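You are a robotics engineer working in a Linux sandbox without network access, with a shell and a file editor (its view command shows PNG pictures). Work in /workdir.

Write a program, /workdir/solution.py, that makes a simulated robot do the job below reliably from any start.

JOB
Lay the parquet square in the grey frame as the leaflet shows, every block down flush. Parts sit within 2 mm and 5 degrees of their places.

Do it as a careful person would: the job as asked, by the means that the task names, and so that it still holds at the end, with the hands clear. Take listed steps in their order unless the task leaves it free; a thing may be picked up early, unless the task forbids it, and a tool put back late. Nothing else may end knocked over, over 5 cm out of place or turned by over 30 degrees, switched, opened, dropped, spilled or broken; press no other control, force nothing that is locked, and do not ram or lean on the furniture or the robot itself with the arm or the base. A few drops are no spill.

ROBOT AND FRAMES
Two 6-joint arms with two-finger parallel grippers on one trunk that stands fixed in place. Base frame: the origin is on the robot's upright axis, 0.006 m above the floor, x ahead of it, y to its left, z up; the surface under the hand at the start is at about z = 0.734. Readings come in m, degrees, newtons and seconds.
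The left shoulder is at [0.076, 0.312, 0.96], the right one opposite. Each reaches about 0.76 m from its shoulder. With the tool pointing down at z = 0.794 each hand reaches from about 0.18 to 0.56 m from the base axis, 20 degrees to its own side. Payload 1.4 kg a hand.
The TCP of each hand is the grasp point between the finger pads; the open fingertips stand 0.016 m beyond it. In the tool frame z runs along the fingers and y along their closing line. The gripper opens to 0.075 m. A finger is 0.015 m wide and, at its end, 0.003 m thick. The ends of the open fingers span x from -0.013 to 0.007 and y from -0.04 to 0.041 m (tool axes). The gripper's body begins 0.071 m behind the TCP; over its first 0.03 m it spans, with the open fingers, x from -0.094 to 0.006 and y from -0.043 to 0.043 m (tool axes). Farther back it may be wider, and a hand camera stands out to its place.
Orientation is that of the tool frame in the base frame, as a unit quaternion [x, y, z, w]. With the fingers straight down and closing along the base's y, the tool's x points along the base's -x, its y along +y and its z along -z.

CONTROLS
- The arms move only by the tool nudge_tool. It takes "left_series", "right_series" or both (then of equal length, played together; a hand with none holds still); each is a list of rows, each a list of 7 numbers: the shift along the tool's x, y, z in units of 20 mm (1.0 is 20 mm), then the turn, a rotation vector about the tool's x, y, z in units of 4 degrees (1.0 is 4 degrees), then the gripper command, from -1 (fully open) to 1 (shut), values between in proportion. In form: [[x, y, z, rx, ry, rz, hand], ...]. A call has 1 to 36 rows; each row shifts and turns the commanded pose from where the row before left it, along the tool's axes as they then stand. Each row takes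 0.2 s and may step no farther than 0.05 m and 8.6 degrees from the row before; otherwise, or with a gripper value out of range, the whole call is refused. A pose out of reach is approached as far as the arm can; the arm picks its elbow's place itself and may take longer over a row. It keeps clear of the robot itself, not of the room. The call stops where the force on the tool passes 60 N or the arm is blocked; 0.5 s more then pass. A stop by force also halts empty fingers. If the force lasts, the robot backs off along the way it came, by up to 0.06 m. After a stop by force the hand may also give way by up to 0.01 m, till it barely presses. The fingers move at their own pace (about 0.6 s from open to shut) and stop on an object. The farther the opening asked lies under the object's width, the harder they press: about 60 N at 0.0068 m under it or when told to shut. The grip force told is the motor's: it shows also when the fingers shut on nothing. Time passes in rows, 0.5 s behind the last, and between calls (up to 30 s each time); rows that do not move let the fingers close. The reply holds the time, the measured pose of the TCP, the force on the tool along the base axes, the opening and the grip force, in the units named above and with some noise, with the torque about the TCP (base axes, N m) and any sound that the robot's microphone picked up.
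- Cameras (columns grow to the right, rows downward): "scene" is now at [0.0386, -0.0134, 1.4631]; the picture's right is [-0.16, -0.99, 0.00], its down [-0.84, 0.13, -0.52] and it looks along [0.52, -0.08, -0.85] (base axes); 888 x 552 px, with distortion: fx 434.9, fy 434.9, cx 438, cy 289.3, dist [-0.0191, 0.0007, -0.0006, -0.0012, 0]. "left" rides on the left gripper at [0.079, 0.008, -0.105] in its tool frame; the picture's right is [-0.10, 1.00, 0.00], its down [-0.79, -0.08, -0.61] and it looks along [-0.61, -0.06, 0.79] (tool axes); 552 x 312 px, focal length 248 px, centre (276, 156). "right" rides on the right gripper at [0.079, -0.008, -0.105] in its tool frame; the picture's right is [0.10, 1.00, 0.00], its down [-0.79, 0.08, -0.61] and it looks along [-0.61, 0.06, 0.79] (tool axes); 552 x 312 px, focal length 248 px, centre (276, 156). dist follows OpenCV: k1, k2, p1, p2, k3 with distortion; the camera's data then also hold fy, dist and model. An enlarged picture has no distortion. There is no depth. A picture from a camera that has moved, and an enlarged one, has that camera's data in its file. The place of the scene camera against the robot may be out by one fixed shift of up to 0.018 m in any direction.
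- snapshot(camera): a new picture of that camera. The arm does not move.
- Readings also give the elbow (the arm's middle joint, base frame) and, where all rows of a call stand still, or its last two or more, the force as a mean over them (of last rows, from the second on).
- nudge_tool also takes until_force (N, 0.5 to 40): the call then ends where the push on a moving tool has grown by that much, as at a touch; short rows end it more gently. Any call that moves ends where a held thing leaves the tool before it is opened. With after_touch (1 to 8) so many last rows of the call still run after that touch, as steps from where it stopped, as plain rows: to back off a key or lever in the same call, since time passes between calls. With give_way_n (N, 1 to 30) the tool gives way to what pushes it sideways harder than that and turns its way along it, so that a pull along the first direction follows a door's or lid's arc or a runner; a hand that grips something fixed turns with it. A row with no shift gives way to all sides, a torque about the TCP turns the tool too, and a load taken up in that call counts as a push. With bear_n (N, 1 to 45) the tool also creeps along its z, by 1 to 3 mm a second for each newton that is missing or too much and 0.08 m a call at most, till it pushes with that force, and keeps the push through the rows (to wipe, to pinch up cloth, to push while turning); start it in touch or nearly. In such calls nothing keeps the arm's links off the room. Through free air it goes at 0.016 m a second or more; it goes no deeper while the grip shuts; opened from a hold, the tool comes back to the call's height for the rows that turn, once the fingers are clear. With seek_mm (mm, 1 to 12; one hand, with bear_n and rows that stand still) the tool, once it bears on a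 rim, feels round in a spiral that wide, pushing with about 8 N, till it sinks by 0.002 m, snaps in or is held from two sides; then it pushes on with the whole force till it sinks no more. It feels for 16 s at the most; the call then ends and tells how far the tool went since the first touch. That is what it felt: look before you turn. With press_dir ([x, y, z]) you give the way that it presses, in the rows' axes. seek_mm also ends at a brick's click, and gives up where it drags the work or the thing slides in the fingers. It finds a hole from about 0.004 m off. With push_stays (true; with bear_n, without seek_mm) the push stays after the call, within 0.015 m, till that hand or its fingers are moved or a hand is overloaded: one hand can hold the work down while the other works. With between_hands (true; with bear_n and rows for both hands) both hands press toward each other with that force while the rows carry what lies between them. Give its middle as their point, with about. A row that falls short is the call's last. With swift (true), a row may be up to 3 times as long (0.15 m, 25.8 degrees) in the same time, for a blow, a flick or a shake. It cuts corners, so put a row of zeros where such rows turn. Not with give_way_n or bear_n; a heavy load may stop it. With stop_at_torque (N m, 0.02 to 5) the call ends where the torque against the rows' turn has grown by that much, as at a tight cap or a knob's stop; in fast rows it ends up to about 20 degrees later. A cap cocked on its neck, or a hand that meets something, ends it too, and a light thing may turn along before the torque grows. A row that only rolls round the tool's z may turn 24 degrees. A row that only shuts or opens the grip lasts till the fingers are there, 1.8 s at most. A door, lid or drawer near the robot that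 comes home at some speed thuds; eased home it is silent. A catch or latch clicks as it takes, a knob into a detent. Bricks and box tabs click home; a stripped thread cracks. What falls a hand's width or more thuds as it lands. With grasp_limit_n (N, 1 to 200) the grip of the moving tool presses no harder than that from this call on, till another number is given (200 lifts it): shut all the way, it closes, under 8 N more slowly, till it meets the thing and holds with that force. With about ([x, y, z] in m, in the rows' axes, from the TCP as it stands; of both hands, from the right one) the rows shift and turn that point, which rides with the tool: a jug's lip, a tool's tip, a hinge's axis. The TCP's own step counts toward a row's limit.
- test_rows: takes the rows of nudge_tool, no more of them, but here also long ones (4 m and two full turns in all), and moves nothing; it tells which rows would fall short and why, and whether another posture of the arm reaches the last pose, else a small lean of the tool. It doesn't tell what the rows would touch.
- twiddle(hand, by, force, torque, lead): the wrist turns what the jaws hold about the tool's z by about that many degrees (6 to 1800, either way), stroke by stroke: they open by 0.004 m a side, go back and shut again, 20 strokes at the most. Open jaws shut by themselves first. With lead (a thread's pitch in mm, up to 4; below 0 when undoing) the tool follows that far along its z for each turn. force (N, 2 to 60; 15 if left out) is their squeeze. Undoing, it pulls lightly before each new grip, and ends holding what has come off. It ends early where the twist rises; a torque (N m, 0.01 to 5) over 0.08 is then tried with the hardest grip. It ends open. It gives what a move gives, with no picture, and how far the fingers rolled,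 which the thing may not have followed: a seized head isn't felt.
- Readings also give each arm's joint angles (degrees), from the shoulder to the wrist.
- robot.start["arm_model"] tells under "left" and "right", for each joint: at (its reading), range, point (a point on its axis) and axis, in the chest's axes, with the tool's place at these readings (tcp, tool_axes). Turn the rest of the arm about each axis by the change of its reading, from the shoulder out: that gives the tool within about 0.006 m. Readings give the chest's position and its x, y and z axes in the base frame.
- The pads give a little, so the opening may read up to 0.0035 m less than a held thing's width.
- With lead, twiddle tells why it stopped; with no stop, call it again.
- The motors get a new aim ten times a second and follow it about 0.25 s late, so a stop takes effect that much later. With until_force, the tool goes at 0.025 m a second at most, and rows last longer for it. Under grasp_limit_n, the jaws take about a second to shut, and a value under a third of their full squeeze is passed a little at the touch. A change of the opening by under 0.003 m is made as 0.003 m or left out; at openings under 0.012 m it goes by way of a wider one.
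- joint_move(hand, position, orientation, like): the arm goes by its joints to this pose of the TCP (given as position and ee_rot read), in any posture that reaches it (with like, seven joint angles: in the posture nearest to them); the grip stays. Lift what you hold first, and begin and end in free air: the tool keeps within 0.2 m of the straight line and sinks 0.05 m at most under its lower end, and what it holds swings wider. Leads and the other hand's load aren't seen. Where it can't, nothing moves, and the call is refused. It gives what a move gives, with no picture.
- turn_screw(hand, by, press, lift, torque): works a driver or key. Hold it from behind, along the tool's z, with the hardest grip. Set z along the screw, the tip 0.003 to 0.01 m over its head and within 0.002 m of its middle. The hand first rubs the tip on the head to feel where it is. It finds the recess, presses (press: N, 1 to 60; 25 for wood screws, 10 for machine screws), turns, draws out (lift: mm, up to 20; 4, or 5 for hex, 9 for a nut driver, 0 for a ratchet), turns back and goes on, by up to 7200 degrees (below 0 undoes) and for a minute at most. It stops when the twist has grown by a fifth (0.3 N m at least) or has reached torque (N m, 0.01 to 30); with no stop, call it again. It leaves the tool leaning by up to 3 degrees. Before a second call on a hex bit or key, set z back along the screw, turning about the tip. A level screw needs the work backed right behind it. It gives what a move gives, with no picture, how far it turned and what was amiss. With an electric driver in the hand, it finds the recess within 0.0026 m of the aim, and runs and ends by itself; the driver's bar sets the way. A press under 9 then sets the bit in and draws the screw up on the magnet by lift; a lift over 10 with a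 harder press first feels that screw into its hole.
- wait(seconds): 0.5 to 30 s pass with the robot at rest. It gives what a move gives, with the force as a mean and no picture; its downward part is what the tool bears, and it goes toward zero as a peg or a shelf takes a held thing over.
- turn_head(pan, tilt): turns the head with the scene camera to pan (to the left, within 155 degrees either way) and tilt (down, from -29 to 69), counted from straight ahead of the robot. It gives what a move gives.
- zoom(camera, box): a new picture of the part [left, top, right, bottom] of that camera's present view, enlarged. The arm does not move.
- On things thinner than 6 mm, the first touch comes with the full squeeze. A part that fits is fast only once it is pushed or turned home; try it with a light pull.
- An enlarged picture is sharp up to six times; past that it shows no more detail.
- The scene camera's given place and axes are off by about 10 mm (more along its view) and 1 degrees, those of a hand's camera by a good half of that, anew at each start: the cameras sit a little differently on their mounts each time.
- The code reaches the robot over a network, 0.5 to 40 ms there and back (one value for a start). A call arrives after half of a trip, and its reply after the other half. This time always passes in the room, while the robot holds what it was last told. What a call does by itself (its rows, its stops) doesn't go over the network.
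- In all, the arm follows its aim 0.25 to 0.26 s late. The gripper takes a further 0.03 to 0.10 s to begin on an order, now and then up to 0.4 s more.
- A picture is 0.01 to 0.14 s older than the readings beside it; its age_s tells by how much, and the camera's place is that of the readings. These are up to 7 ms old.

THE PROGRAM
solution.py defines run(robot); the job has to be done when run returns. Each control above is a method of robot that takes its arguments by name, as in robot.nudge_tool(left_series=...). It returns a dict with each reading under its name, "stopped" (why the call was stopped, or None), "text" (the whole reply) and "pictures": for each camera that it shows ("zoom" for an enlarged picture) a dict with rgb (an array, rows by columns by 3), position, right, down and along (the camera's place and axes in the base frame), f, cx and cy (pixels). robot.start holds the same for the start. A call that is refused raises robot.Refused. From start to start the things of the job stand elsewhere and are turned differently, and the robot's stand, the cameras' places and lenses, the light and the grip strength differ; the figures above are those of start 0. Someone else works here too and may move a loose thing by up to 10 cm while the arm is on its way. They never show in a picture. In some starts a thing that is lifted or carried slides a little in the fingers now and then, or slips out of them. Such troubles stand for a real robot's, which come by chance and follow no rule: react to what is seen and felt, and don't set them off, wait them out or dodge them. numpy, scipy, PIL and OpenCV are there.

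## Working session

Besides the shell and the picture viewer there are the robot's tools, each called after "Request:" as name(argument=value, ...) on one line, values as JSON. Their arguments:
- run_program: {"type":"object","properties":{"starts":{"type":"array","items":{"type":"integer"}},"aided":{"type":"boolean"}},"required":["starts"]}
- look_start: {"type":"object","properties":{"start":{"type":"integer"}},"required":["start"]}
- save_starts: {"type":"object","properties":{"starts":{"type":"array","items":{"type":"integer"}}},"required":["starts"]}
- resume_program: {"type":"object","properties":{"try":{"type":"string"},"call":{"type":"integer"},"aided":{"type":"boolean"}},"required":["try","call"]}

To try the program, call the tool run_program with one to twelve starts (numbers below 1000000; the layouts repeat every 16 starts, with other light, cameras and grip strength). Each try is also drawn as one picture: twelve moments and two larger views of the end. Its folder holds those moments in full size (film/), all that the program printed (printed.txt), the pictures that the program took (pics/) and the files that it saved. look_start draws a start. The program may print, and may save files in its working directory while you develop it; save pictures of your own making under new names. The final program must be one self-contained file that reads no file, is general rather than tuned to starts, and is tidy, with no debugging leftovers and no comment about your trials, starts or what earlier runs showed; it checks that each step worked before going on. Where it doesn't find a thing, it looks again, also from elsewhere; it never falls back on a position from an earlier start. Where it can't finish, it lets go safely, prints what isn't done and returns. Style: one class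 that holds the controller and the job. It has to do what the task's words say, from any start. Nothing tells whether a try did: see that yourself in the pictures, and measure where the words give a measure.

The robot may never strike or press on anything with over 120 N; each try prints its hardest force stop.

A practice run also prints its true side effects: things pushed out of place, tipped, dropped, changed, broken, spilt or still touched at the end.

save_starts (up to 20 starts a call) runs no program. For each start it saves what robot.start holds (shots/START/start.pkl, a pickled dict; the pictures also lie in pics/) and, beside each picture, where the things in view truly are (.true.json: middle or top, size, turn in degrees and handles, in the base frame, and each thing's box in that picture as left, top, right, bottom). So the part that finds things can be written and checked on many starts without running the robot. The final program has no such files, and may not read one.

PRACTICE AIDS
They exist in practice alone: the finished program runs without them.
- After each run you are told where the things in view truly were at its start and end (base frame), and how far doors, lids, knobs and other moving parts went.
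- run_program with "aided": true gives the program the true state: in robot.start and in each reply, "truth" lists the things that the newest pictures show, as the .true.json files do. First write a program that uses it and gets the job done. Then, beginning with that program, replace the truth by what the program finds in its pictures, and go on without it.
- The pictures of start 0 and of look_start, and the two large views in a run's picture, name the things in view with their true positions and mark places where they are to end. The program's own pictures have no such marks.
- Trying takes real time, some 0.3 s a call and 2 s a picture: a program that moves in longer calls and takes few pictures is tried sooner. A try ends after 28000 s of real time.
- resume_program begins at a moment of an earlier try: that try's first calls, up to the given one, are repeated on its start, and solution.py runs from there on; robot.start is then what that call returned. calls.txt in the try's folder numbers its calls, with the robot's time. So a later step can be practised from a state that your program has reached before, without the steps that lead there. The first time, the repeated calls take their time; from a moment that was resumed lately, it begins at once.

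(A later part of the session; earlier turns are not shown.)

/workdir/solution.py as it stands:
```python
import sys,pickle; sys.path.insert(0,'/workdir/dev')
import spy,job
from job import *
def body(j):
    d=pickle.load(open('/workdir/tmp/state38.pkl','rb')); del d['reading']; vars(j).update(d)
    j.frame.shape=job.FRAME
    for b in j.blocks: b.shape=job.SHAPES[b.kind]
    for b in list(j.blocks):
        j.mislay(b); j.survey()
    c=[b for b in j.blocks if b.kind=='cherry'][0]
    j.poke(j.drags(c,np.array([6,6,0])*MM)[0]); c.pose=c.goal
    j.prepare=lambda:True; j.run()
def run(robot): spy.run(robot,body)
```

```bash
cd /workdir; ls; wc -l tmp/l2a.txt tmp/l2b.txt; grep -v " ok " tmp/l2a.txt tmp/l2b.txt | cut -c1-300 | head -30; ps aux | grep python | head
```

```text
bak
bak6
bak7
dev
pics
runs
shots
solution.py
start0
tmp
  44 tmp/l2a.txt
  38 tmp/l2b.txt
  82 total
tmp/l2a.txt:124 True {'cherry': 1} frame [ 402. -156.] -6 15 Ml0>2 Ml2>2 Mr0>0 Ml4>put0 Mr0>0 [('c', 212, -144, 106)]
tmp/l2b.txt:131 True {'maple': np.int64(1), 'cherry': 1} frame [434.  47.] 21 12 Wl2>1 Wl0>0 Ml0>1 Ml3>2 Ml0>0 [('m', 174, 232, 15)]
agent     8583  0.0  0.0   4320  2660 ?        S    12:53   0:00 grep python
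```

```bash
cd /workdir; wc -l dev/*.py; cat dev/build.py; cat tmp/sol_b.py
```

```text
   227 dev/arm.py
    36 dev/basic.py
    35 dev/brief.py
    15 dev/build.py
     9 dev/data.py
    22 dev/dbg.py
    10 dev/ed.py
   138 dev/find.py
   101 dev/geo.py
   885 dev/job.py
    50 dev/kin.py
     3 dev/replay.py
   126 dev/spy.py
   309 dev/vis.py
  1966 total
"""Joins the development modules into the self-contained solution."""
import re,sys
head='''"""Lays the parquet square in the grey frame.

The scene camera maps the frame and the blocks by fitting their edges. Each hand's camera is fitted to that map, which
shows how the arm's readings err. The blocks then go in ring by ring, from the outside in. Every step is checked in
pictures, and the next one is chosen from what they show.
"""
'''
parts=[]
for n in 'geo vis find arm job'.split():
    t=open(f'/workdir/dev/{n}.py').read()
    t=re.sub(r'^from (geo|vis|find|arm) import \*\n\n','',t)
    parts.append(t.strip('\n'))
open(sys.argv[1] if len(sys.argv)>1 else '/workdir/solution.py','w').write(head+'\n\n\n'.join(parts)+'\n')
import sys; sys.path.insert(0,'/workdir/dev')
import spy
def run(robot): spy.run(robot,lambda j:j.run())
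```

```bash
cd /workdir; cat dev/kin.py; (timeout 550 python3 dev/kin.py 1 0 1 2 3 4 5 6 7 > tmp/k1.txt 2>&1 &) ; timeout 550 python3 dev/kin.py 1 8 9 10 11 12 13 14 15 > tmp/k2.txt 2>&1; sleep 5; cat tmp/k1.txt tmp/k2.txt | cut -c1-220
```

```text
"""Kinematic dry run of the planner on the true layouts (no physics, no vision)."""
import sys,time,os; sys.path.insert(0,'/workdir/dev')
from job import *
import pickle,data
def layouts():
    p='/workdir/tmp/layouts.pkl'
    if os.path.exists(p): return pickle.load(open(p,'rb'))
    F=pickle.load(open('/workdir/tmp/frames.pkl','rb')); A=pickle.load(open('/workdir/tmp/align.pkl','rb')); L={}
    for s in range(16):
        D=data.load(s); w=make_view(data.wide(D)); G=flat_pose(*F[s][:3,3],yaw_of(F[s])); w.pose=G@inverse(F[s])@w.pose
        lf=find_leaflet(w,Record(shape=FRAME,pose=G))
        L[s]=dict(frame=A[s]@G,leaflet=A[s]@lf.pose,blocks=[(t['name'].split()[0],t['centre'],t['yaw']) for t in D['truth'] if t['name'].split()[0] in SHAPES])
        for f in __import__('glob').glob(f'/workdir/runs/00[57]_start{s}/log.pkl'): pass
    pickle.dump(L,open(p,'wb')); return L
class Dry(Parquet):
    def __init__(s,L,seed):
        s.q={h:PARKED*(SIDE[h],1,1,1,1,1) for h in SIDE}
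        super().__init__(Record(start=None,Refused=KeyError)); r=np.random.default_rng(seed); s.out=[]
        X=pose((*r.normal(size=2)*.005*(seed>0),r.uniform(-.01,.01)*(seed>0)))
        s.frame=Record(shape=FRAME,pose=X@L['frame']); s.leaflet=Record(shape=LEAFLET,pose=X@L['leaflet']); s.bench=s.frame.pose[2,3]-PLATE
        for k,c,y in L['blocks']: s.add_block(k,flat_pose(*(X[:2,3]+c[:2]),s.bench+THICK,y*DEG+np.pi))
        for a in s.arms: a.errors[0]=r.normal(size=6)*2*DEG*(seed>0); a.parked=True
    def read_joints(s,h): return s.q[h]
    def read_gap(s,a): return width_of(s.now) if a.gap==0 and s.now else a.gap
    now=None
    def drive(s,a,path):
        if any(q is None for q in path): s.out.append('UNREACH'); return False
        if a.block:
            P=np.array([(true_tool(a.hand,a.errors,q)@a.hold)[:3,3] for q in [a.plan]+path]); s.edge=min(s.edge,min(cv2.pointPolygonTest(s.ground.astype(np.float32),tuple(p[:2]),True) for p in P)); s.fast=max(s.fast,norm(np.diff(P,axis=0)).max())
        s.jump=max(s.jump,np.abs(np.diff([a.plan]+path,axis=0)).max())
        a.plan=s.q[a.hand]=path[-1]; return True
    edge=1; fast=0; jump=0
    def find_workplace(s): return True
    def survey(s,*a):
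        for b in s.blocks: b.doubted=False
    def sweep(s): pass
    def check_flush(s): pass
    def find_fingers(s,a): a.camera=1
    def look(s,a): return Record(placed=True)
    def close_up(s,*a): return []
    def refresh(s,b,*a,**k): b.doubted=False; return True
    def pick(s,p):
        s.now=p.block; r=super().pick(p); s.out.append('%s%s%.0f%s'%(p.block.kind[0].upper(),p.arm.hand[0],p.cost,'' if r else '!')); return r
    def lay(s,p): r=super().lay(p); s.out[-1]+='>%.0f%s%s'%(p.cost,'s%d'%(p.short/MM) if p.short else '','' if r else '!'); return r
    def put(s,p): r=super().put(p); s.out[-1]+='>put%s%.0f%s'%('(%d,%d,%d)'%(*(inverse(s.frame.pose)@p.pose)[:2,3]/MM,yaw_of(p.pose)/DEG) if p.block.kind=='oak' else '',p.cost,'' if r else '!'); return r
    def poke(s,p): s.now=None; r=super().poke(p); s.out.append('poke%s%.0f/%d%s'%(p.block.kind[0],p.cost,norm(p.stroke)/MM,'' if r else '!')); return r
if __name__=='__main__':
    L=layouts(); seed=int(sys.argv[1])
    for k in map(int,sys.argv[2:]):
        t=time.time(); j=Dry(L[k],seed*(k+1)); n=len(j.blocks); j.prepare(); j.work(); print(k,n,j.unfinished(),'%.0fs edge%.0f fast%.0f jump%.0f'%(time.time()-t,j.edge/MM,j.fast/MM,j.jump/DEG),' '.join(j.out[:30]),flush=True)
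0 13 {} 7s edge19 fast36 jump7 Or0>7s108 pokeo2/107 Ol0>1 Or0>0 Or0>1 Wl0>8s84 pokew2/83 Wl2>1 Wl0>5 Wl0>1 Ml0>2 Ml0>9s36 pokem2/35 Ml0>2 Ml0>2 Cl0>2
1 13 {} 27s edge3 fast39 jump7 Or0>3 Or0>0 Or0>0 Or0>0 pokew6/89 Wl2>put0 Wr0>0 Wl0>6 Wl3>put0 Wr0>0 Wl6>put0 Wr0>0 Mr0>0 Mr0>0 Ml0>put0 Mr0>0 Ml0>put0 Mr0>0 Cr4>put0 Cr0>0
2 13 {} 8s edge19 fast35 jump7 Or0>11s120 pokeo1/119 Or0>1 Or1>put(-36,16,-118)0 Ol0>0 Ol0>1 Wl0>2 Wl0>2 Wl0>0 Wl0>0 Ml0>3 Ml0>0 Ml0>0 Ml1>1 Cl0>0
3 13 {} 17s edge9 fast35 jump7 Or0>0 Or0>0 Or0>1 Or0>0 Wl0>8s108 pokew2/107 Wl0>2 Wl0>2 Wl0>put0 Wr0>0 Mr0>0 Ml4>4 Mr0>0 Ml0>put0 Mr0>0 Cl4>put0 Cr0>0
4 13 {} 10s edge16 fast37 jump7 Or0>6s84 pokeo2/83 Or0>put(-193,88,-105)0 Ol0>1 Or0>0 Or1>1 Wl0>8s84 pokew2/83 Wl0>1 Wr0>1 Wl0>1 Ml0>2 Mr1>2 Mr0>0 Ml0>1 Cl0>3
5 13 {} 11s edge6 fast35 jump8 Or0>3 Or0>put(69,-271,-89)0 Or0>0 Or0>1 Or0>0 Wl0>8s108 pokew2/107 Wl0>1 Wl0>2 Wl1>put0 Wr0>0 Ml0>3 Mr1>0 Ml0>2 Mr0>0 Cr0>1
6 13 {} 11s edge9 fast36 jump7 Or0>put(-35,-24,-57)0 Or0>0 Or0>0 Or0>0 Or0>0 Wl0>1 Wl0>2 Wr0>0 Wr2>4 Ml0>3 Ml0>2 Mr0>0 Mr0>0 Cr1>2
7 13 {} 9s edge19 fast36 jump8 Or0>6s84 pokeo2/83 Or0>1 Or0>0 Or0>0 Wl0>3 Wl0>1 Wl1>6 Wl0>1 Ml0>1 Mr0>1 Ml0>3 Mr0>0 Cr0>1
8 13 {} 12s edge11 fast34 jump7 Or0>8s120 pokeo2/119 Or0>1 Or1>put(-179,68,-79)0 Ol0>0 Or0>0 Wl0>1 Wl0>1 Wl0>0 Wl0>0 Ml0>1 Ml0>1 Ml3>1 Ml1>put0 Ml0>0 Cl0>0
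9 13 {} 18s edge13 fast34 jump7 Or0>3 Or0>put(-19,-20,-48)0 Ol0>0 Or0>0 Or0>0 Wl0>0 Wl0>0 Wl0>0 Wl4>put0 Wl0>0 Ml0>0 Ml0>0 Ml4>2 Ml7>put0 Ml0>0 Cl0>0
10 13 {} 12s edge19 fast34 jump7 Or1>7s84 pokeo1/83 Or0>0 Or0>2 Or0>0 Wl0>1 Wl0>1 Wl0>0 Wl0>0 Ml0>0 Ml1>0 Ml5>put0 Ml0>0 Ml0>1 Cl0>0
11 13 {} 14s edge-2 fast40 jump7 Or0>7s120 pokeo2/119 Or1>put(-184,-62,-86)0 Ol0>2 Or0>0 Or0>1 Wl0>9s108 pokew2/107 Wl0>2 Wl3>put0 Wr0>1 Wl0>2 Ml4>put0 Mr0>3 Ml0>4 Ml0>3 Ml0>put0 Mr0>0 Cr0>1
12 13 {} 11s edge13 fast35 jump8 Or0>0 Or0>0 Or0>1 Or0>0 Wr0>1 Wl0>1 Wl0>1 Wl4>put0 Wr0>0 Ml0>2 Ml0>1 Mr0>1 Mr0>1 Cr1>0
13 13 {} 9s edge10 fast35 jump15 Or0>7s72 pokeo2/71 Or0>put(-177,-12,-87)0 Ol0>0 Or0>0 Ol4>4 Wl1>2 Wl0>0 Wl0>1 Wl1>0 Ml0>2 Ml0>0 Ml0>1 Ml0>0 Cl0>2
14 13 {} 11s edge19 fast36 jump8 Or0>4 Or0>put(-30,16,-121)0 Ol0>0 Or0>1 Or0>0 Wl0>1 Wl0>3 Wl0>0 Wl0>0 Ml0>0 Mr3>2 Ml0>0 Ml0>2 Cl1>2
15 13 {} 10s edge18 fast34 jump7 Or0>7s108 pokeo2/107 Ol1>1 Or0>1 Or1>put(-5,-287,97)0 Or0>0 Wl0>8s108 pokew2/107 Wl0>1 Wl1>put0 Wr0>1 Wl0>1 Mr0>3 Ml0>2 Ml0>2 Mr0>2 Cr1>1
```

```bash
cd /workdir; cat dev/geo.py dev/vis.py
```

```text
import itertools
from types import SimpleNamespace as Record

import cv2
import numpy as np
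from scipy import ndimage, optimize
from scipy.spatial.transform import Rotation

MM = 0.001
DEG = np.pi / 180
UP = np.array([0.0, 0.0, 1.0])
SIDE = {"left": 1, "right": -1}

# The arms: yaw, shoulder, elbow, wrist pitch, wrist swing, roll.
JOINT_LOW = np.array([-140, -88, 22, -88, -88, -118]) * DEG
JOINT_HIGH = np.array([140, 118, 175, 88, 88, 118]) * DEG
UPPER_ARM = 0.264
FOREARM = np.array([-0.06, 0.0, 0.245])
WRIST_LINK = 0.074
WRIST_TO_TCP = np.array([0.044, 0.0, 0.1663])
FULL_GAP = 0.075


def pose(position=(0, 0, 0), turn=(0, 0, 0)):
    """A 4 x 4 pose from a position and a rotation vector."""
    result = np.eye(4)
    result[:3, :3] = cv2.Rodrigues(np.array(turn, float))[0]
    result[:3, 3] = position
    return result


def flat_pose(x, y, z, yaw):
    return pose((x, y, z), (0, 0, yaw))


def inverse(frame):
    result = np.eye(4)
    result[:3, :3] = frame[:3, :3].T
    result[:3, 3] = -frame[:3, 3] @ frame[:3, :3]
    return result


def carry(frame, points):
    return np.asarray(points) @ frame[:3, :3].T + frame[:3, 3]


def shifted(frame, shift):
    return pose(shift) @ frame


def turn_of(frame):
    return Rotation.from_matrix(frame[:3, :3]).as_rotvec()


def yaw_of(frame):
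    return np.arctan2(frame[1, 0], frame[0, 0])


def wrap(angle, period=2 * np.pi):
    return (angle + period / 2) % period - period / 2


def norm(vectors):
    return np.linalg.norm(vectors, axis=-1)


def unit(vectors):
    return vectors / np.maximum(norm(vectors), 1e-12)[..., None]


def between(first, last, share):
    step = inverse(first) @ last
    return first @ pose(step[:3, 3] * share, turn_of(step) * share)


def arm_frames(hand, joints):
    """The frames of the six joints and of the tool."""
    offsets = [(0.06, 0.3 * SIDE[hand], 0.96), (0.02, 0, 0), (0, 0, UPPER_ARM), FOREARM, (0, 0, WRIST_LINK), (0, 0, 0)]
    frames = [np.eye(4)]
    for offset, axis, angle in zip(offsets, (2, 1, 1, 1, 0, 2), joints):
        frames.append(frames[-1] @ pose(offset, np.eye(3)[axis] * angle))
    return frames[1:] + [frames[-1] @ pose(WRIST_TO_TCP)]


def arm_joints(hand, tool):
    """The joint angles that put the tool at a pose, or None if it is too far away."""
    wrist = carry(tool, -WRIST_TO_TCP) - (0.06, 0.3 * SIDE[hand], 0.96)
    yaw = np.arctan2(wrist[1], wrist[0])
    axes = flat_pose(0, 0, 0, -yaw) @ tool
    pitch = np.arctan2(axes[0, 2], axes[2, 2]) % (2 * np.pi)
    out = np.hypot(wrist[0], wrist[1]) - 0.02 - WRIST_LINK * np.sin(pitch)
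    up = wrist[2] - WRIST_LINK * np.cos(pitch)
    forearm = np.hypot(FOREARM[0], FOREARM[2])
    cosine = (out ** 2 + up ** 2 - UPPER_ARM ** 2 - forearm ** 2) / (2 * UPPER_ARM * forearm)
    if abs(cosine) >= 1:
        return None
    bend = np.arccos(cosine)
    shoulder = np.arctan2(out, up) - np.arctan2(forearm * np.sin(bend), UPPER_ARM + forearm * cosine)
    elbow = bend - np.arctan2(FOREARM[0], FOREARM[2])
    return np.array([yaw, shoulder, elbow, pitch - shoulder - elbow,
                     -np.arcsin(np.clip(axes[1, 2], -1, 1)), np.arctan2(axes[1, 0], axes[1, 1])])
from geo import *

# The kit. A block's own frame sits in the middle of its top face, x along its length, y outward in the pattern.
PITCH = 0.038
JOINT = 0.0003
THICK = 0.019
FRAME_OUTER = 0.1384
FRAME_INNER = 0.1143
RAIL = 0.0091
PLATE = 0.0118
PLATE_HALF = 0.1396
CHAMFER = 0.001
RAIL_CHAMFER = 0.001


def rectangle(half_x, half_y):
    return np.array([(half_x, half_y), (-half_x, half_y), (-half_x, -half_y), (half_x, -half_y)])


def mitred(half_x, half_y):
    return rectangle(half_x, half_y) + 2 * half_y * np.array([(0, 0), (0, 0), (1, 0), (-1, 0)])


def outward(outline):
    """The outward normals of the sides of an anticlockwise outline."""
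    return unit(np.roll(outline, -1, axis=-2) - outline)[..., ::-1] * (1, -1)


def prism(outline, low, high, chamfer=CHAMFER):
    """An upright convex prism with its corners, edges and bounding planes; its level edges are chamfered."""
    top, foot = (np.c_[outline, np.full(len(outline), z)] for z in (high - abs(chamfer), low + max(chamfer, 0)))
    normals = outward(outline)
    walls = np.c_[normals, np.zeros(len(outline)), np.sum(normals * outline, axis=1)]
    edges = np.stack([np.r_[top, foot, top], np.r_[np.roll(top, -1, axis=0), np.roll(foot, -1, axis=0), foot]], axis=1)
    upper = np.c_[-chamfer * normals, np.full(len(outline), abs(chamfer))]
    bevels = np.r_[upper, upper * (1, 1, -1) * (chamfer > 0), 0 * upper]
    return Record(outline=outline, corners=np.r_[top + abs(chamfer) * UP, foot - max(chamfer, 0) * UP], edges=edges, bevels=bevels,
                  hulls=[np.r_[walls, [(0, 0, 1, high - 1.6 * abs(chamfer)), (0, 0, -1, -foot[0, 2])]]])


def frame_shape():
    """The grey frame, with its origin in the middle of its floor."""
    plate = prism(rectangle(PLATE_HALF, PLATE_HALF), -PLATE, 0, 0)
    outer = prism(rectangle(FRAME_OUTER, FRAME_OUTER), 0, RAIL, 0)
    inner = prism(rectangle(FRAME_INNER, FRAME_INNER), 0, RAIL, -RAIL_CHAMFER)
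    rail = rectangle(FRAME_OUTER, (FRAME_OUTER - FRAME_INNER) / 2) + (0, (FRAME_OUTER + FRAME_INNER) / 2)
    rails = [prism(rail @ flat_pose(0, 0, 0, k * np.pi / 2)[:2, :2].T, 0, RAIL, RAIL_CHAMFER) for k in range(4)]
    return Record(outline=plate.outline, rails=rails, corners=np.r_[outer.corners[:4], plate.corners[4:]],
                  edges=np.r_[outer.edges[:4], plate.edges[4:8], inner.edges[:8, ::-1]],
                  bevels=np.r_[np.zeros((8, 3)), inner.bevels[:8]], hulls=plate.hulls + [part.hulls[0] for part in rails])


def board(outline, depth):
    """A prism of which only the outline of the top is looked for."""
    shape = prism(outline, -depth, 0, 0)
    return Record(outline=outline, corners=shape.corners, edges=shape.edges[:4], bevels=shape.bevels[:4], hulls=shape.hulls)


FRAME = frame_shape()
LEAFLET = board(rectangle(0.151, 0.21) + (0.151, 0), 0.004)
LEAFLET_LEAN = pose(turn=(0, -62 * DEG, 0))
SHOULDERS = Record(shape=board(rectangle(0.155, 0.4), 0.06), pose=pose((0, 0, 0.902)))
SHAPES = {
    "oak": prism(mitred(3 * PITCH - 1.5 * JOINT, (PITCH - JOINT) / 2), -THICK, 0),
    "walnut": prism(rectangle(1.75 * PITCH - JOINT / 2, PITCH / 4 - JOINT / 2), -THICK, 0),
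    "maple": prism(rectangle(PITCH - JOINT / 2, (PITCH - JOINT) / 2), -THICK, 0),
    "cherry": prism(rectangle((PITCH - JOINT) / 2, (PITCH - JOINT) / 2), -THICK, 0),
}


def box(xs, ys, zs):
    return np.array(list(itertools.product(xs, ys, zs))) * MM


# The gripper in its tool frame. A finger's y counts outward from its pad.
FINGER_LINES = [np.array([(7, 22.36, -47), (7, 16.97, -34), (7, 9.66, -16.5), (7, 7.45, -11), (7, 4.9, 3.5), (7, 2.97, 14.5)]) * MM,
                np.array([(3, 0.05, 16), (-4.1, 0.05, 16), (-16.66, 0.05, 2), (-33.75, 1.26, -16.3)]) * MM]
FINGER_EDGES = np.concatenate([np.stack([line[:-1], line[1:]], axis=1) for line in FINGER_LINES])
FINGER_PARTS = [np.r_[box((-4, 7), (0, 3), (16,)), box((-30, 7), (0, 8), (-12,))],
                np.r_[box((-30, 7), (0, 8), (-12,)), box((-70, 7), (0, 25), (-52, -71))]]
PALM = box((-94, 7), (-50, 50), (-100, -57))
LEFT_CAMERA = [box((74, 102), (-8, 24), (-128, -100)), box((-15, 80), (0, 14), (-125, -113))]


def both_fingers(points, gap):
    return [(points + (0, gap / 2, 0)) * (1, side, 1) for side in (-1, 1)]


def finger_bodies(gap):
    return [Record(shape=Record(edges=edges, bevels=0 * edges[:, 0], hulls=[]), pose=np.eye(4))
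            for edges in both_fingers(FINGER_EDGES, gap)]


def gripper_parts(gap):
    return [PALM] + [part for points in FINGER_PARTS for part in both_fingers(points, gap)]


def make_view(picture):
    camera = pose(picture["position"])
    camera[:3, :3] = Rotation.from_matrix(np.c_[picture["right"], picture["down"], picture["along"]]).as_matrix()
    image = picture["rgb"].astype(np.float32)
    hidden = np.ones(image.shape[:2], np.uint8)
    hidden[5:-5, 5:-5] = 0
    return Record(pose=camera, f=picture["f"], centre=np.array([picture["cx"], picture["cy"]]) - 0.5,
                  image=image, hidden=hidden, maps={})


def project(view, points):
    local = carry(inverse(view.pose), points)
    return local[..., :2] / np.maximum(local[..., 2:], 0.005) * view.f + view.centre


def lookup(image, pixels):
    """The image's values at the nearest pixels inside it."""
    column = np.clip(np.rint(pixels[..., 0]), 0, image.shape[1] - 1).astype(int)
    row = np.clip(np.rint(pixels[..., 1]), 0, image.shape[0] - 1).astype(int)
    return image[row, column]


def resample(image, pixels):
    flat = pixels.reshape(len(pixels), -1, 2).astype(np.float32)
    values = cv2.remap(image, flat, None, cv2.INTER_LINEAR, borderMode=cv2.BORDER_REPLICATE)
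    return values.reshape(pixels.shape[:-1] + image.shape[2:])


def hide(view, points, margin):
    """Marks the part of a view that a convex body with these corners covers."""
    hull = cv2.convexHull(np.clip(project(view, points), -2e4, 2e4).astype(np.int32))
    cv2.fillConvexPoly(view.hidden, hull, 1)
    cv2.polylines(view.hidden, [hull], True, 1, 2 * int(margin) + 1)


def in_sight(view, points, bodies):
    """Which points are in the picture and not behind one of the bodies."""
    seen = lookup(view.hidden, project(view, points)) == 0
    for body in bodies:
        back = inverse(body.pose)
        local, eye = carry(back, points), carry(back, view.pose[:3, 3])
        for hull in body.shape.hulls:
            room = hull[:, 3] - 0.05 * MM - local @ hull[:, :3].T
            rate = (eye - local) @ hull[:, :3].T + 1e-12
            enters = np.where(rate < 0, room / rate, 0).max(axis=1)
            leaves = np.where(rate > 0, room / rate, 1).min(axis=1)
            seen &= np.maximum(enters, 0) >= leaves
    return seen


def moved(bodies, motion):
    return [Record(shape=body.shape, pose=motion @ body.pose) for body in bodies]


def apparent_edges(view, body):
    """The ends of the body's edges, and the steps across their chamfers; seen from low down, a chamfer's inner border makes the outline."""
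    shape = body.shape
    sight = carry(inverse(body.pose), view.pose[:3, 3]) - shape.edges[:, 0]
    from_low = np.sum(sight * shape.bevels * (-1, -1, 1), axis=1) * shape.bevels[:, 2] < 0
    unseen, seen = ((shape.bevels * which[:, None])[:, None] @ body.pose[:3, :3].T for which in (from_low, ~from_low))
    return np.concatenate([carry(body.pose, shape.edges) + unseen, seen], axis=1)


def in_joint(points, edge, edges):
    """Which points on edges have another edge running close beside them."""
    span = edges[:, 1] - edges[:, 0]
    away = points[:, None] - edges[:, 0]
    share = np.clip(np.sum(away * span, axis=2) / norm(span) ** 2, 0, 1)
    beside = (norm(away - share[..., None] * span) < 3.5 * MM) & (np.abs(unit(span[edge]) @ unit(span).T) > 0.995)
    return np.sum(beside & (share > 0) & (share < 1), axis=1) > 1


def edge_bits(view, bodies, others, pivot):
    """Cuts the bodies' visible edges into short bits and tells how each shifts when the bodies move about the pivot."""
    edges = [apparent_edges(view, body) for body in bodies + others]
    own = sum(len(part) for part in edges[:len(bodies)])
    edges = np.concatenate(edges)
    span = edges[:, 1] - edges[:, 0]
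    counts = np.clip(norm(span) * view.f / norm(edges.mean(axis=1) - view.pose[:3, 3]) / 14, 1, 60).astype(int)
    edge = np.repeat(np.arange(len(edges)), counts)
    share = (np.concatenate([np.arange(count) for count in counts]) + 0.7) / (counts[edge] + 0.4)
    middle, half = edges[edge, 0] + share[:, None] * span[edge], 0.45 * span[edge] / (counts[edge, None] + 0.4)
    keep = in_sight(view, middle, [])
    for end in (middle - half, middle + half):
        keep[keep] = in_sight(view, end[keep], bodies + others)
    edge, middle, half = edge[keep], middle[keep], half[keep]
    pixel, stretch = project(view, middle), (project(view, middle + half) - project(view, middle - half)) / 2
    along = unit(stretch)
    normal = along[:, ::-1] * (1, -1)
    chamfer = np.sum(normal * (project(view, middle + edges[edge, 2]) - pixel), axis=1)
    keep = (edge < own) & (norm(stretch) > 1.5)
    apart = pixel[None] - pixel[keep, None]
    across = np.abs(np.einsum("ijk,ik->ij", apart, normal[keep]))
    beside = (np.abs(np.einsum("ijk,ik->ij", apart, along[keep])) < 10) & (np.abs(along[keep] @ along.T) > 0.95)
    blend = np.where(beside & (across < 4.5), across, 0).max(axis=1, initial=0)
    joint = in_joint(middle[keep], edge[keep], edges)
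    blend = np.maximum(blend, joint * 1.5 * MM * view.f / norm(middle[keep] - view.pose[:3, 3]))
    nudged = [project(view, carry(pivot @ pose(step[:3], step[3:]) @ inverse(pivot), middle[keep])) for step in np.eye(6) * 1e-5]
    flow = (np.stack(nudged, axis=-1) - pixel[keep, :, None]) / 1e-5
    return Record(edge=edge[keep], pixel=pixel[keep], stretch=stretch[keep], normal=normal[keep], joint=joint, flow=flow,
                  slope=np.einsum("ij,ijk->ik", normal[keep], flow), noise=np.hypot(0.5, 0.7 * blend), chamfer=chamfer[keep])


def edge_profiles(view, bits, offsets):
    """The contrast across each bit of edge, at these offsets in pixels. In a joint, the step from the dark gap up to the body counts most."""
    grid = (bits.pixel[:, None, None] + offsets[None, :, None, None] * bits.normal[:, None, None]
            + np.linspace(-1, 1, 11)[None, None, :, None] * bits.stretch[:, None, None])
    strips = resample(view.image, grid).mean(axis=2)
    slope = ndimage.gaussian_filter1d(strips, 1.6, axis=1, order=1)
    slope = slope / (ndimage.gaussian_filter1d(strips, 10, axis=1) + 25)
    contrast = 8 * np.sqrt(np.mean(slope ** 2, axis=2) + 4 * np.var(slope, axis=2))
    ceiling = np.where(slope.mean(axis=2) > 0, 0.3, 0.12)
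    return contrast / np.hypot(1, contrast * bits.joint[:, None] / ceiling)


def edge_maps(view, blur):
    """For eight directions, how near each pixel is to an edge; at half the picture's size."""
    if "sharp" not in view.maps:
        image = np.log(cv2.resize(view.image, None, fx=0.5, fy=0.5, interpolation=cv2.INTER_AREA) + 25)
        image = 2 * image - image.mean(axis=2, keepdims=True)
        dx, dy = (cv2.Scharr(image, -1, *order) / 16 for order in ((1, 0), (0, 1)))
        xx, xy, yy = (cv2.GaussianBlur(np.mean(a * b, axis=2), (0, 0), 0.7) for a, b in ((dx, dx), (dx, dy), (dy, dy)))
        clear = cv2.resize(view.hidden, xx.shape[::-1], interpolation=cv2.INTER_NEAREST) == 0
        power = [np.maximum((xx - yy) * np.cos(a) + 2 * xy * np.sin(a) - 0.6 * (xx + yy), 0) for a in np.arange(8) * np.pi / 4]
        view.maps["sharp"] = [(2.5 * part / (xx + yy + 0.02) * clear).astype(np.float32) for part in power]
    if blur not in view.maps:
        size = 2 * int(blur / 4) + 1
        view.maps[blur] = np.array([cv2.GaussianBlur(cv2.dilate(part, np.ones((size, size), np.uint8)), (0, 0), blur / 3)
                                    for part in view.maps["sharp"]])
    return view.maps[blur]


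def rough_fit(views, bit_sets, spread):
    """The motion that lays the edges best on the pictures' edges, by a narrowing random search."""
    random = np.random.default_rng(0)
    gain = max(np.sqrt(np.mean(np.sum((bits.slope * spread) ** 2, axis=1))) for bits in bit_sets)
    slopes = np.concatenate([bits.slope for bits in bit_sets]) * spread
    stiffness = slopes.T @ slopes / len(slopes)
    some = slice(None, None, 1 + len(slopes) // 160)
    weights = [np.bincount(bits.edge)[bits.edge[some]] ** -0.5 for bits in bit_sets]
    guesses = random.normal(size=(2500, 6)) * 1.2
    for blur in (16, 16, 8, 8, 4, 4, 2, 2):
        if blur > max(gain / 2, 2):
            continue
        score = 0
        for view, bits, weight in zip(views, bit_sets, weights):
            maps = edge_maps(view, blur)
            pixels = (bits.pixel[some, :, None] + bits.flow[some] @ (guesses * spread).T + 0.5) / 2
            direction = np.rint(np.arctan2(bits.normal[some, 1], bits.normal[some, 0]) * 8 / np.pi).astype(int) % 8
            column, row = (np.clip(pixels[:, k], 0, maps.shape[2 - k] - 1).astype(int) for k in (0, 1))
            score = score + weight @ maps[direction[:, None], row, column] / sum(map(sum, weights))
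        best = guesses[np.argsort(0.003 * np.sum(guesses ** 2, axis=1) - score)[:50]]
        scatter = np.linalg.cholesky(np.linalg.inv(stiffness / (0.3 * blur) ** 2 + 4 * np.eye(6)))
        guesses = np.r_[best, np.repeat(best, 24, axis=0) + random.normal(size=(1200, 6)) @ scatter.T]
    return best[0] * spread


def fit(sights, pivot, spread, search=True):
    """Finds the one rigid motion that lays the edges of bodies on those in pictures.

    Each sight is a view, the bodies in it that move, and others that may hide them. The spread is the expected size
    of the motion along and about the pivot's axes. The result tells the motion, the share of the visible edges that
    the pictures bear out, and how well each of the six directions is known.
    """
    spread = np.maximum(spread, 1e-6)
    offsets = np.arange(-9, 9.1, 0.5)
    step = np.zeros(6)
    for width in ((None,) if search else ()) + (4.0, 2.5, 2.0):
        here = pivot @ pose(step[:3], step[3:])
        pairs = [(view, edge_bits(view, moved(bodies, here @ inverse(pivot)), others, here)) for view, bodies, others in sights]
        pairs = [pair for pair in pairs if len(pair[1].edge) >= 3]
        if not pairs:
            return Record(pose=pivot, motion=np.eye(4), support=0.0, count=0, edge=np.zeros(0, int), borne=np.zeros(0), contrast=np.zeros(0))
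        if width is None:
            step = rough_fit(*zip(*pairs), spread)
            continue
        profiles = np.concatenate([edge_profiles(view, bits, offsets) for view, bits in pairs])
        slopes, noise, edge, chamfer = (np.concatenate([getattr(bits, name) for _, bits in pairs])
                                        for name in ("slope", "noise", "edge", "chamfer"))
        before, at, after = profiles[:, :-2], profiles[:, 1:-1], profiles[:, 2:]
        peak = np.argmax(at * (at >= before) * (at > after) * np.exp(-0.5 * (offsets[1:-1] / width) ** 2), axis=1)
        before, at, after = (part[np.arange(len(peak)), peak] for part in (before, at, after))
        found = offsets[peak + 1] + 0.25 * np.clip((after - before) / np.maximum(2 * at - before - after, 1e-6), -1, 1)
        change = np.zeros(6)
        for scale in (width, width / 2, width / 3, width / 3):
            miss = found - slopes @ change
            weight = at ** 2 / (at ** 2 + 0.15 ** 2) / noise ** 2 / (1 + (miss / np.maximum(scale, noise)) ** 2) ** 2
            stiffness = (slopes.T * weight) @ slopes + np.diag(spread ** -2)
            change = np.linalg.solve(stiffness, slopes.T @ (weight * found) - step / spread ** 2)
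        total = pose(step[:3], step[3:]) @ pose(change[:3], change[3:])
        step = np.r_[total[:3, 3], turn_of(total)]
    borne = (np.minimum(np.abs(miss), np.abs(miss - 0.5 * chamfer)) < 0.9 + noise) & (at > 0.06)
    return Record(pose=pivot @ total, motion=pivot @ total @ inverse(pivot), support=borne.mean(), count=borne.sum(),
                  covariance=np.linalg.inv(stiffness), edge=edge, borne=borne, contrast=at)


def merit(found):
    """How well the pictures bear out a fitted block, its short edges counting about as much as the long; 0.8 if none is in sight."""
    weight = 1 / (np.bincount(found.edge)[found.edge] + 3)
    return (weight @ (found.borne * np.minimum(found.contrast / 0.15, 1)) + 0.4) / (weight.sum() + 0.5)


def spread_of(shift, lift, lean, turn):
    """The expected errors of a nearly level pose, from millimetres and degrees."""
    return np.array([shift * MM, shift * MM, lift * MM, lean * DEG, lean * DEG, turn * DEG])


def locate(views, body, others, spread, search=True):
    """Fits one body; the result is a body too."""
    result = fit([(view, [body], others) for view in views], body.pose, spread, search)
    result.shape = body.shape
    return result
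```

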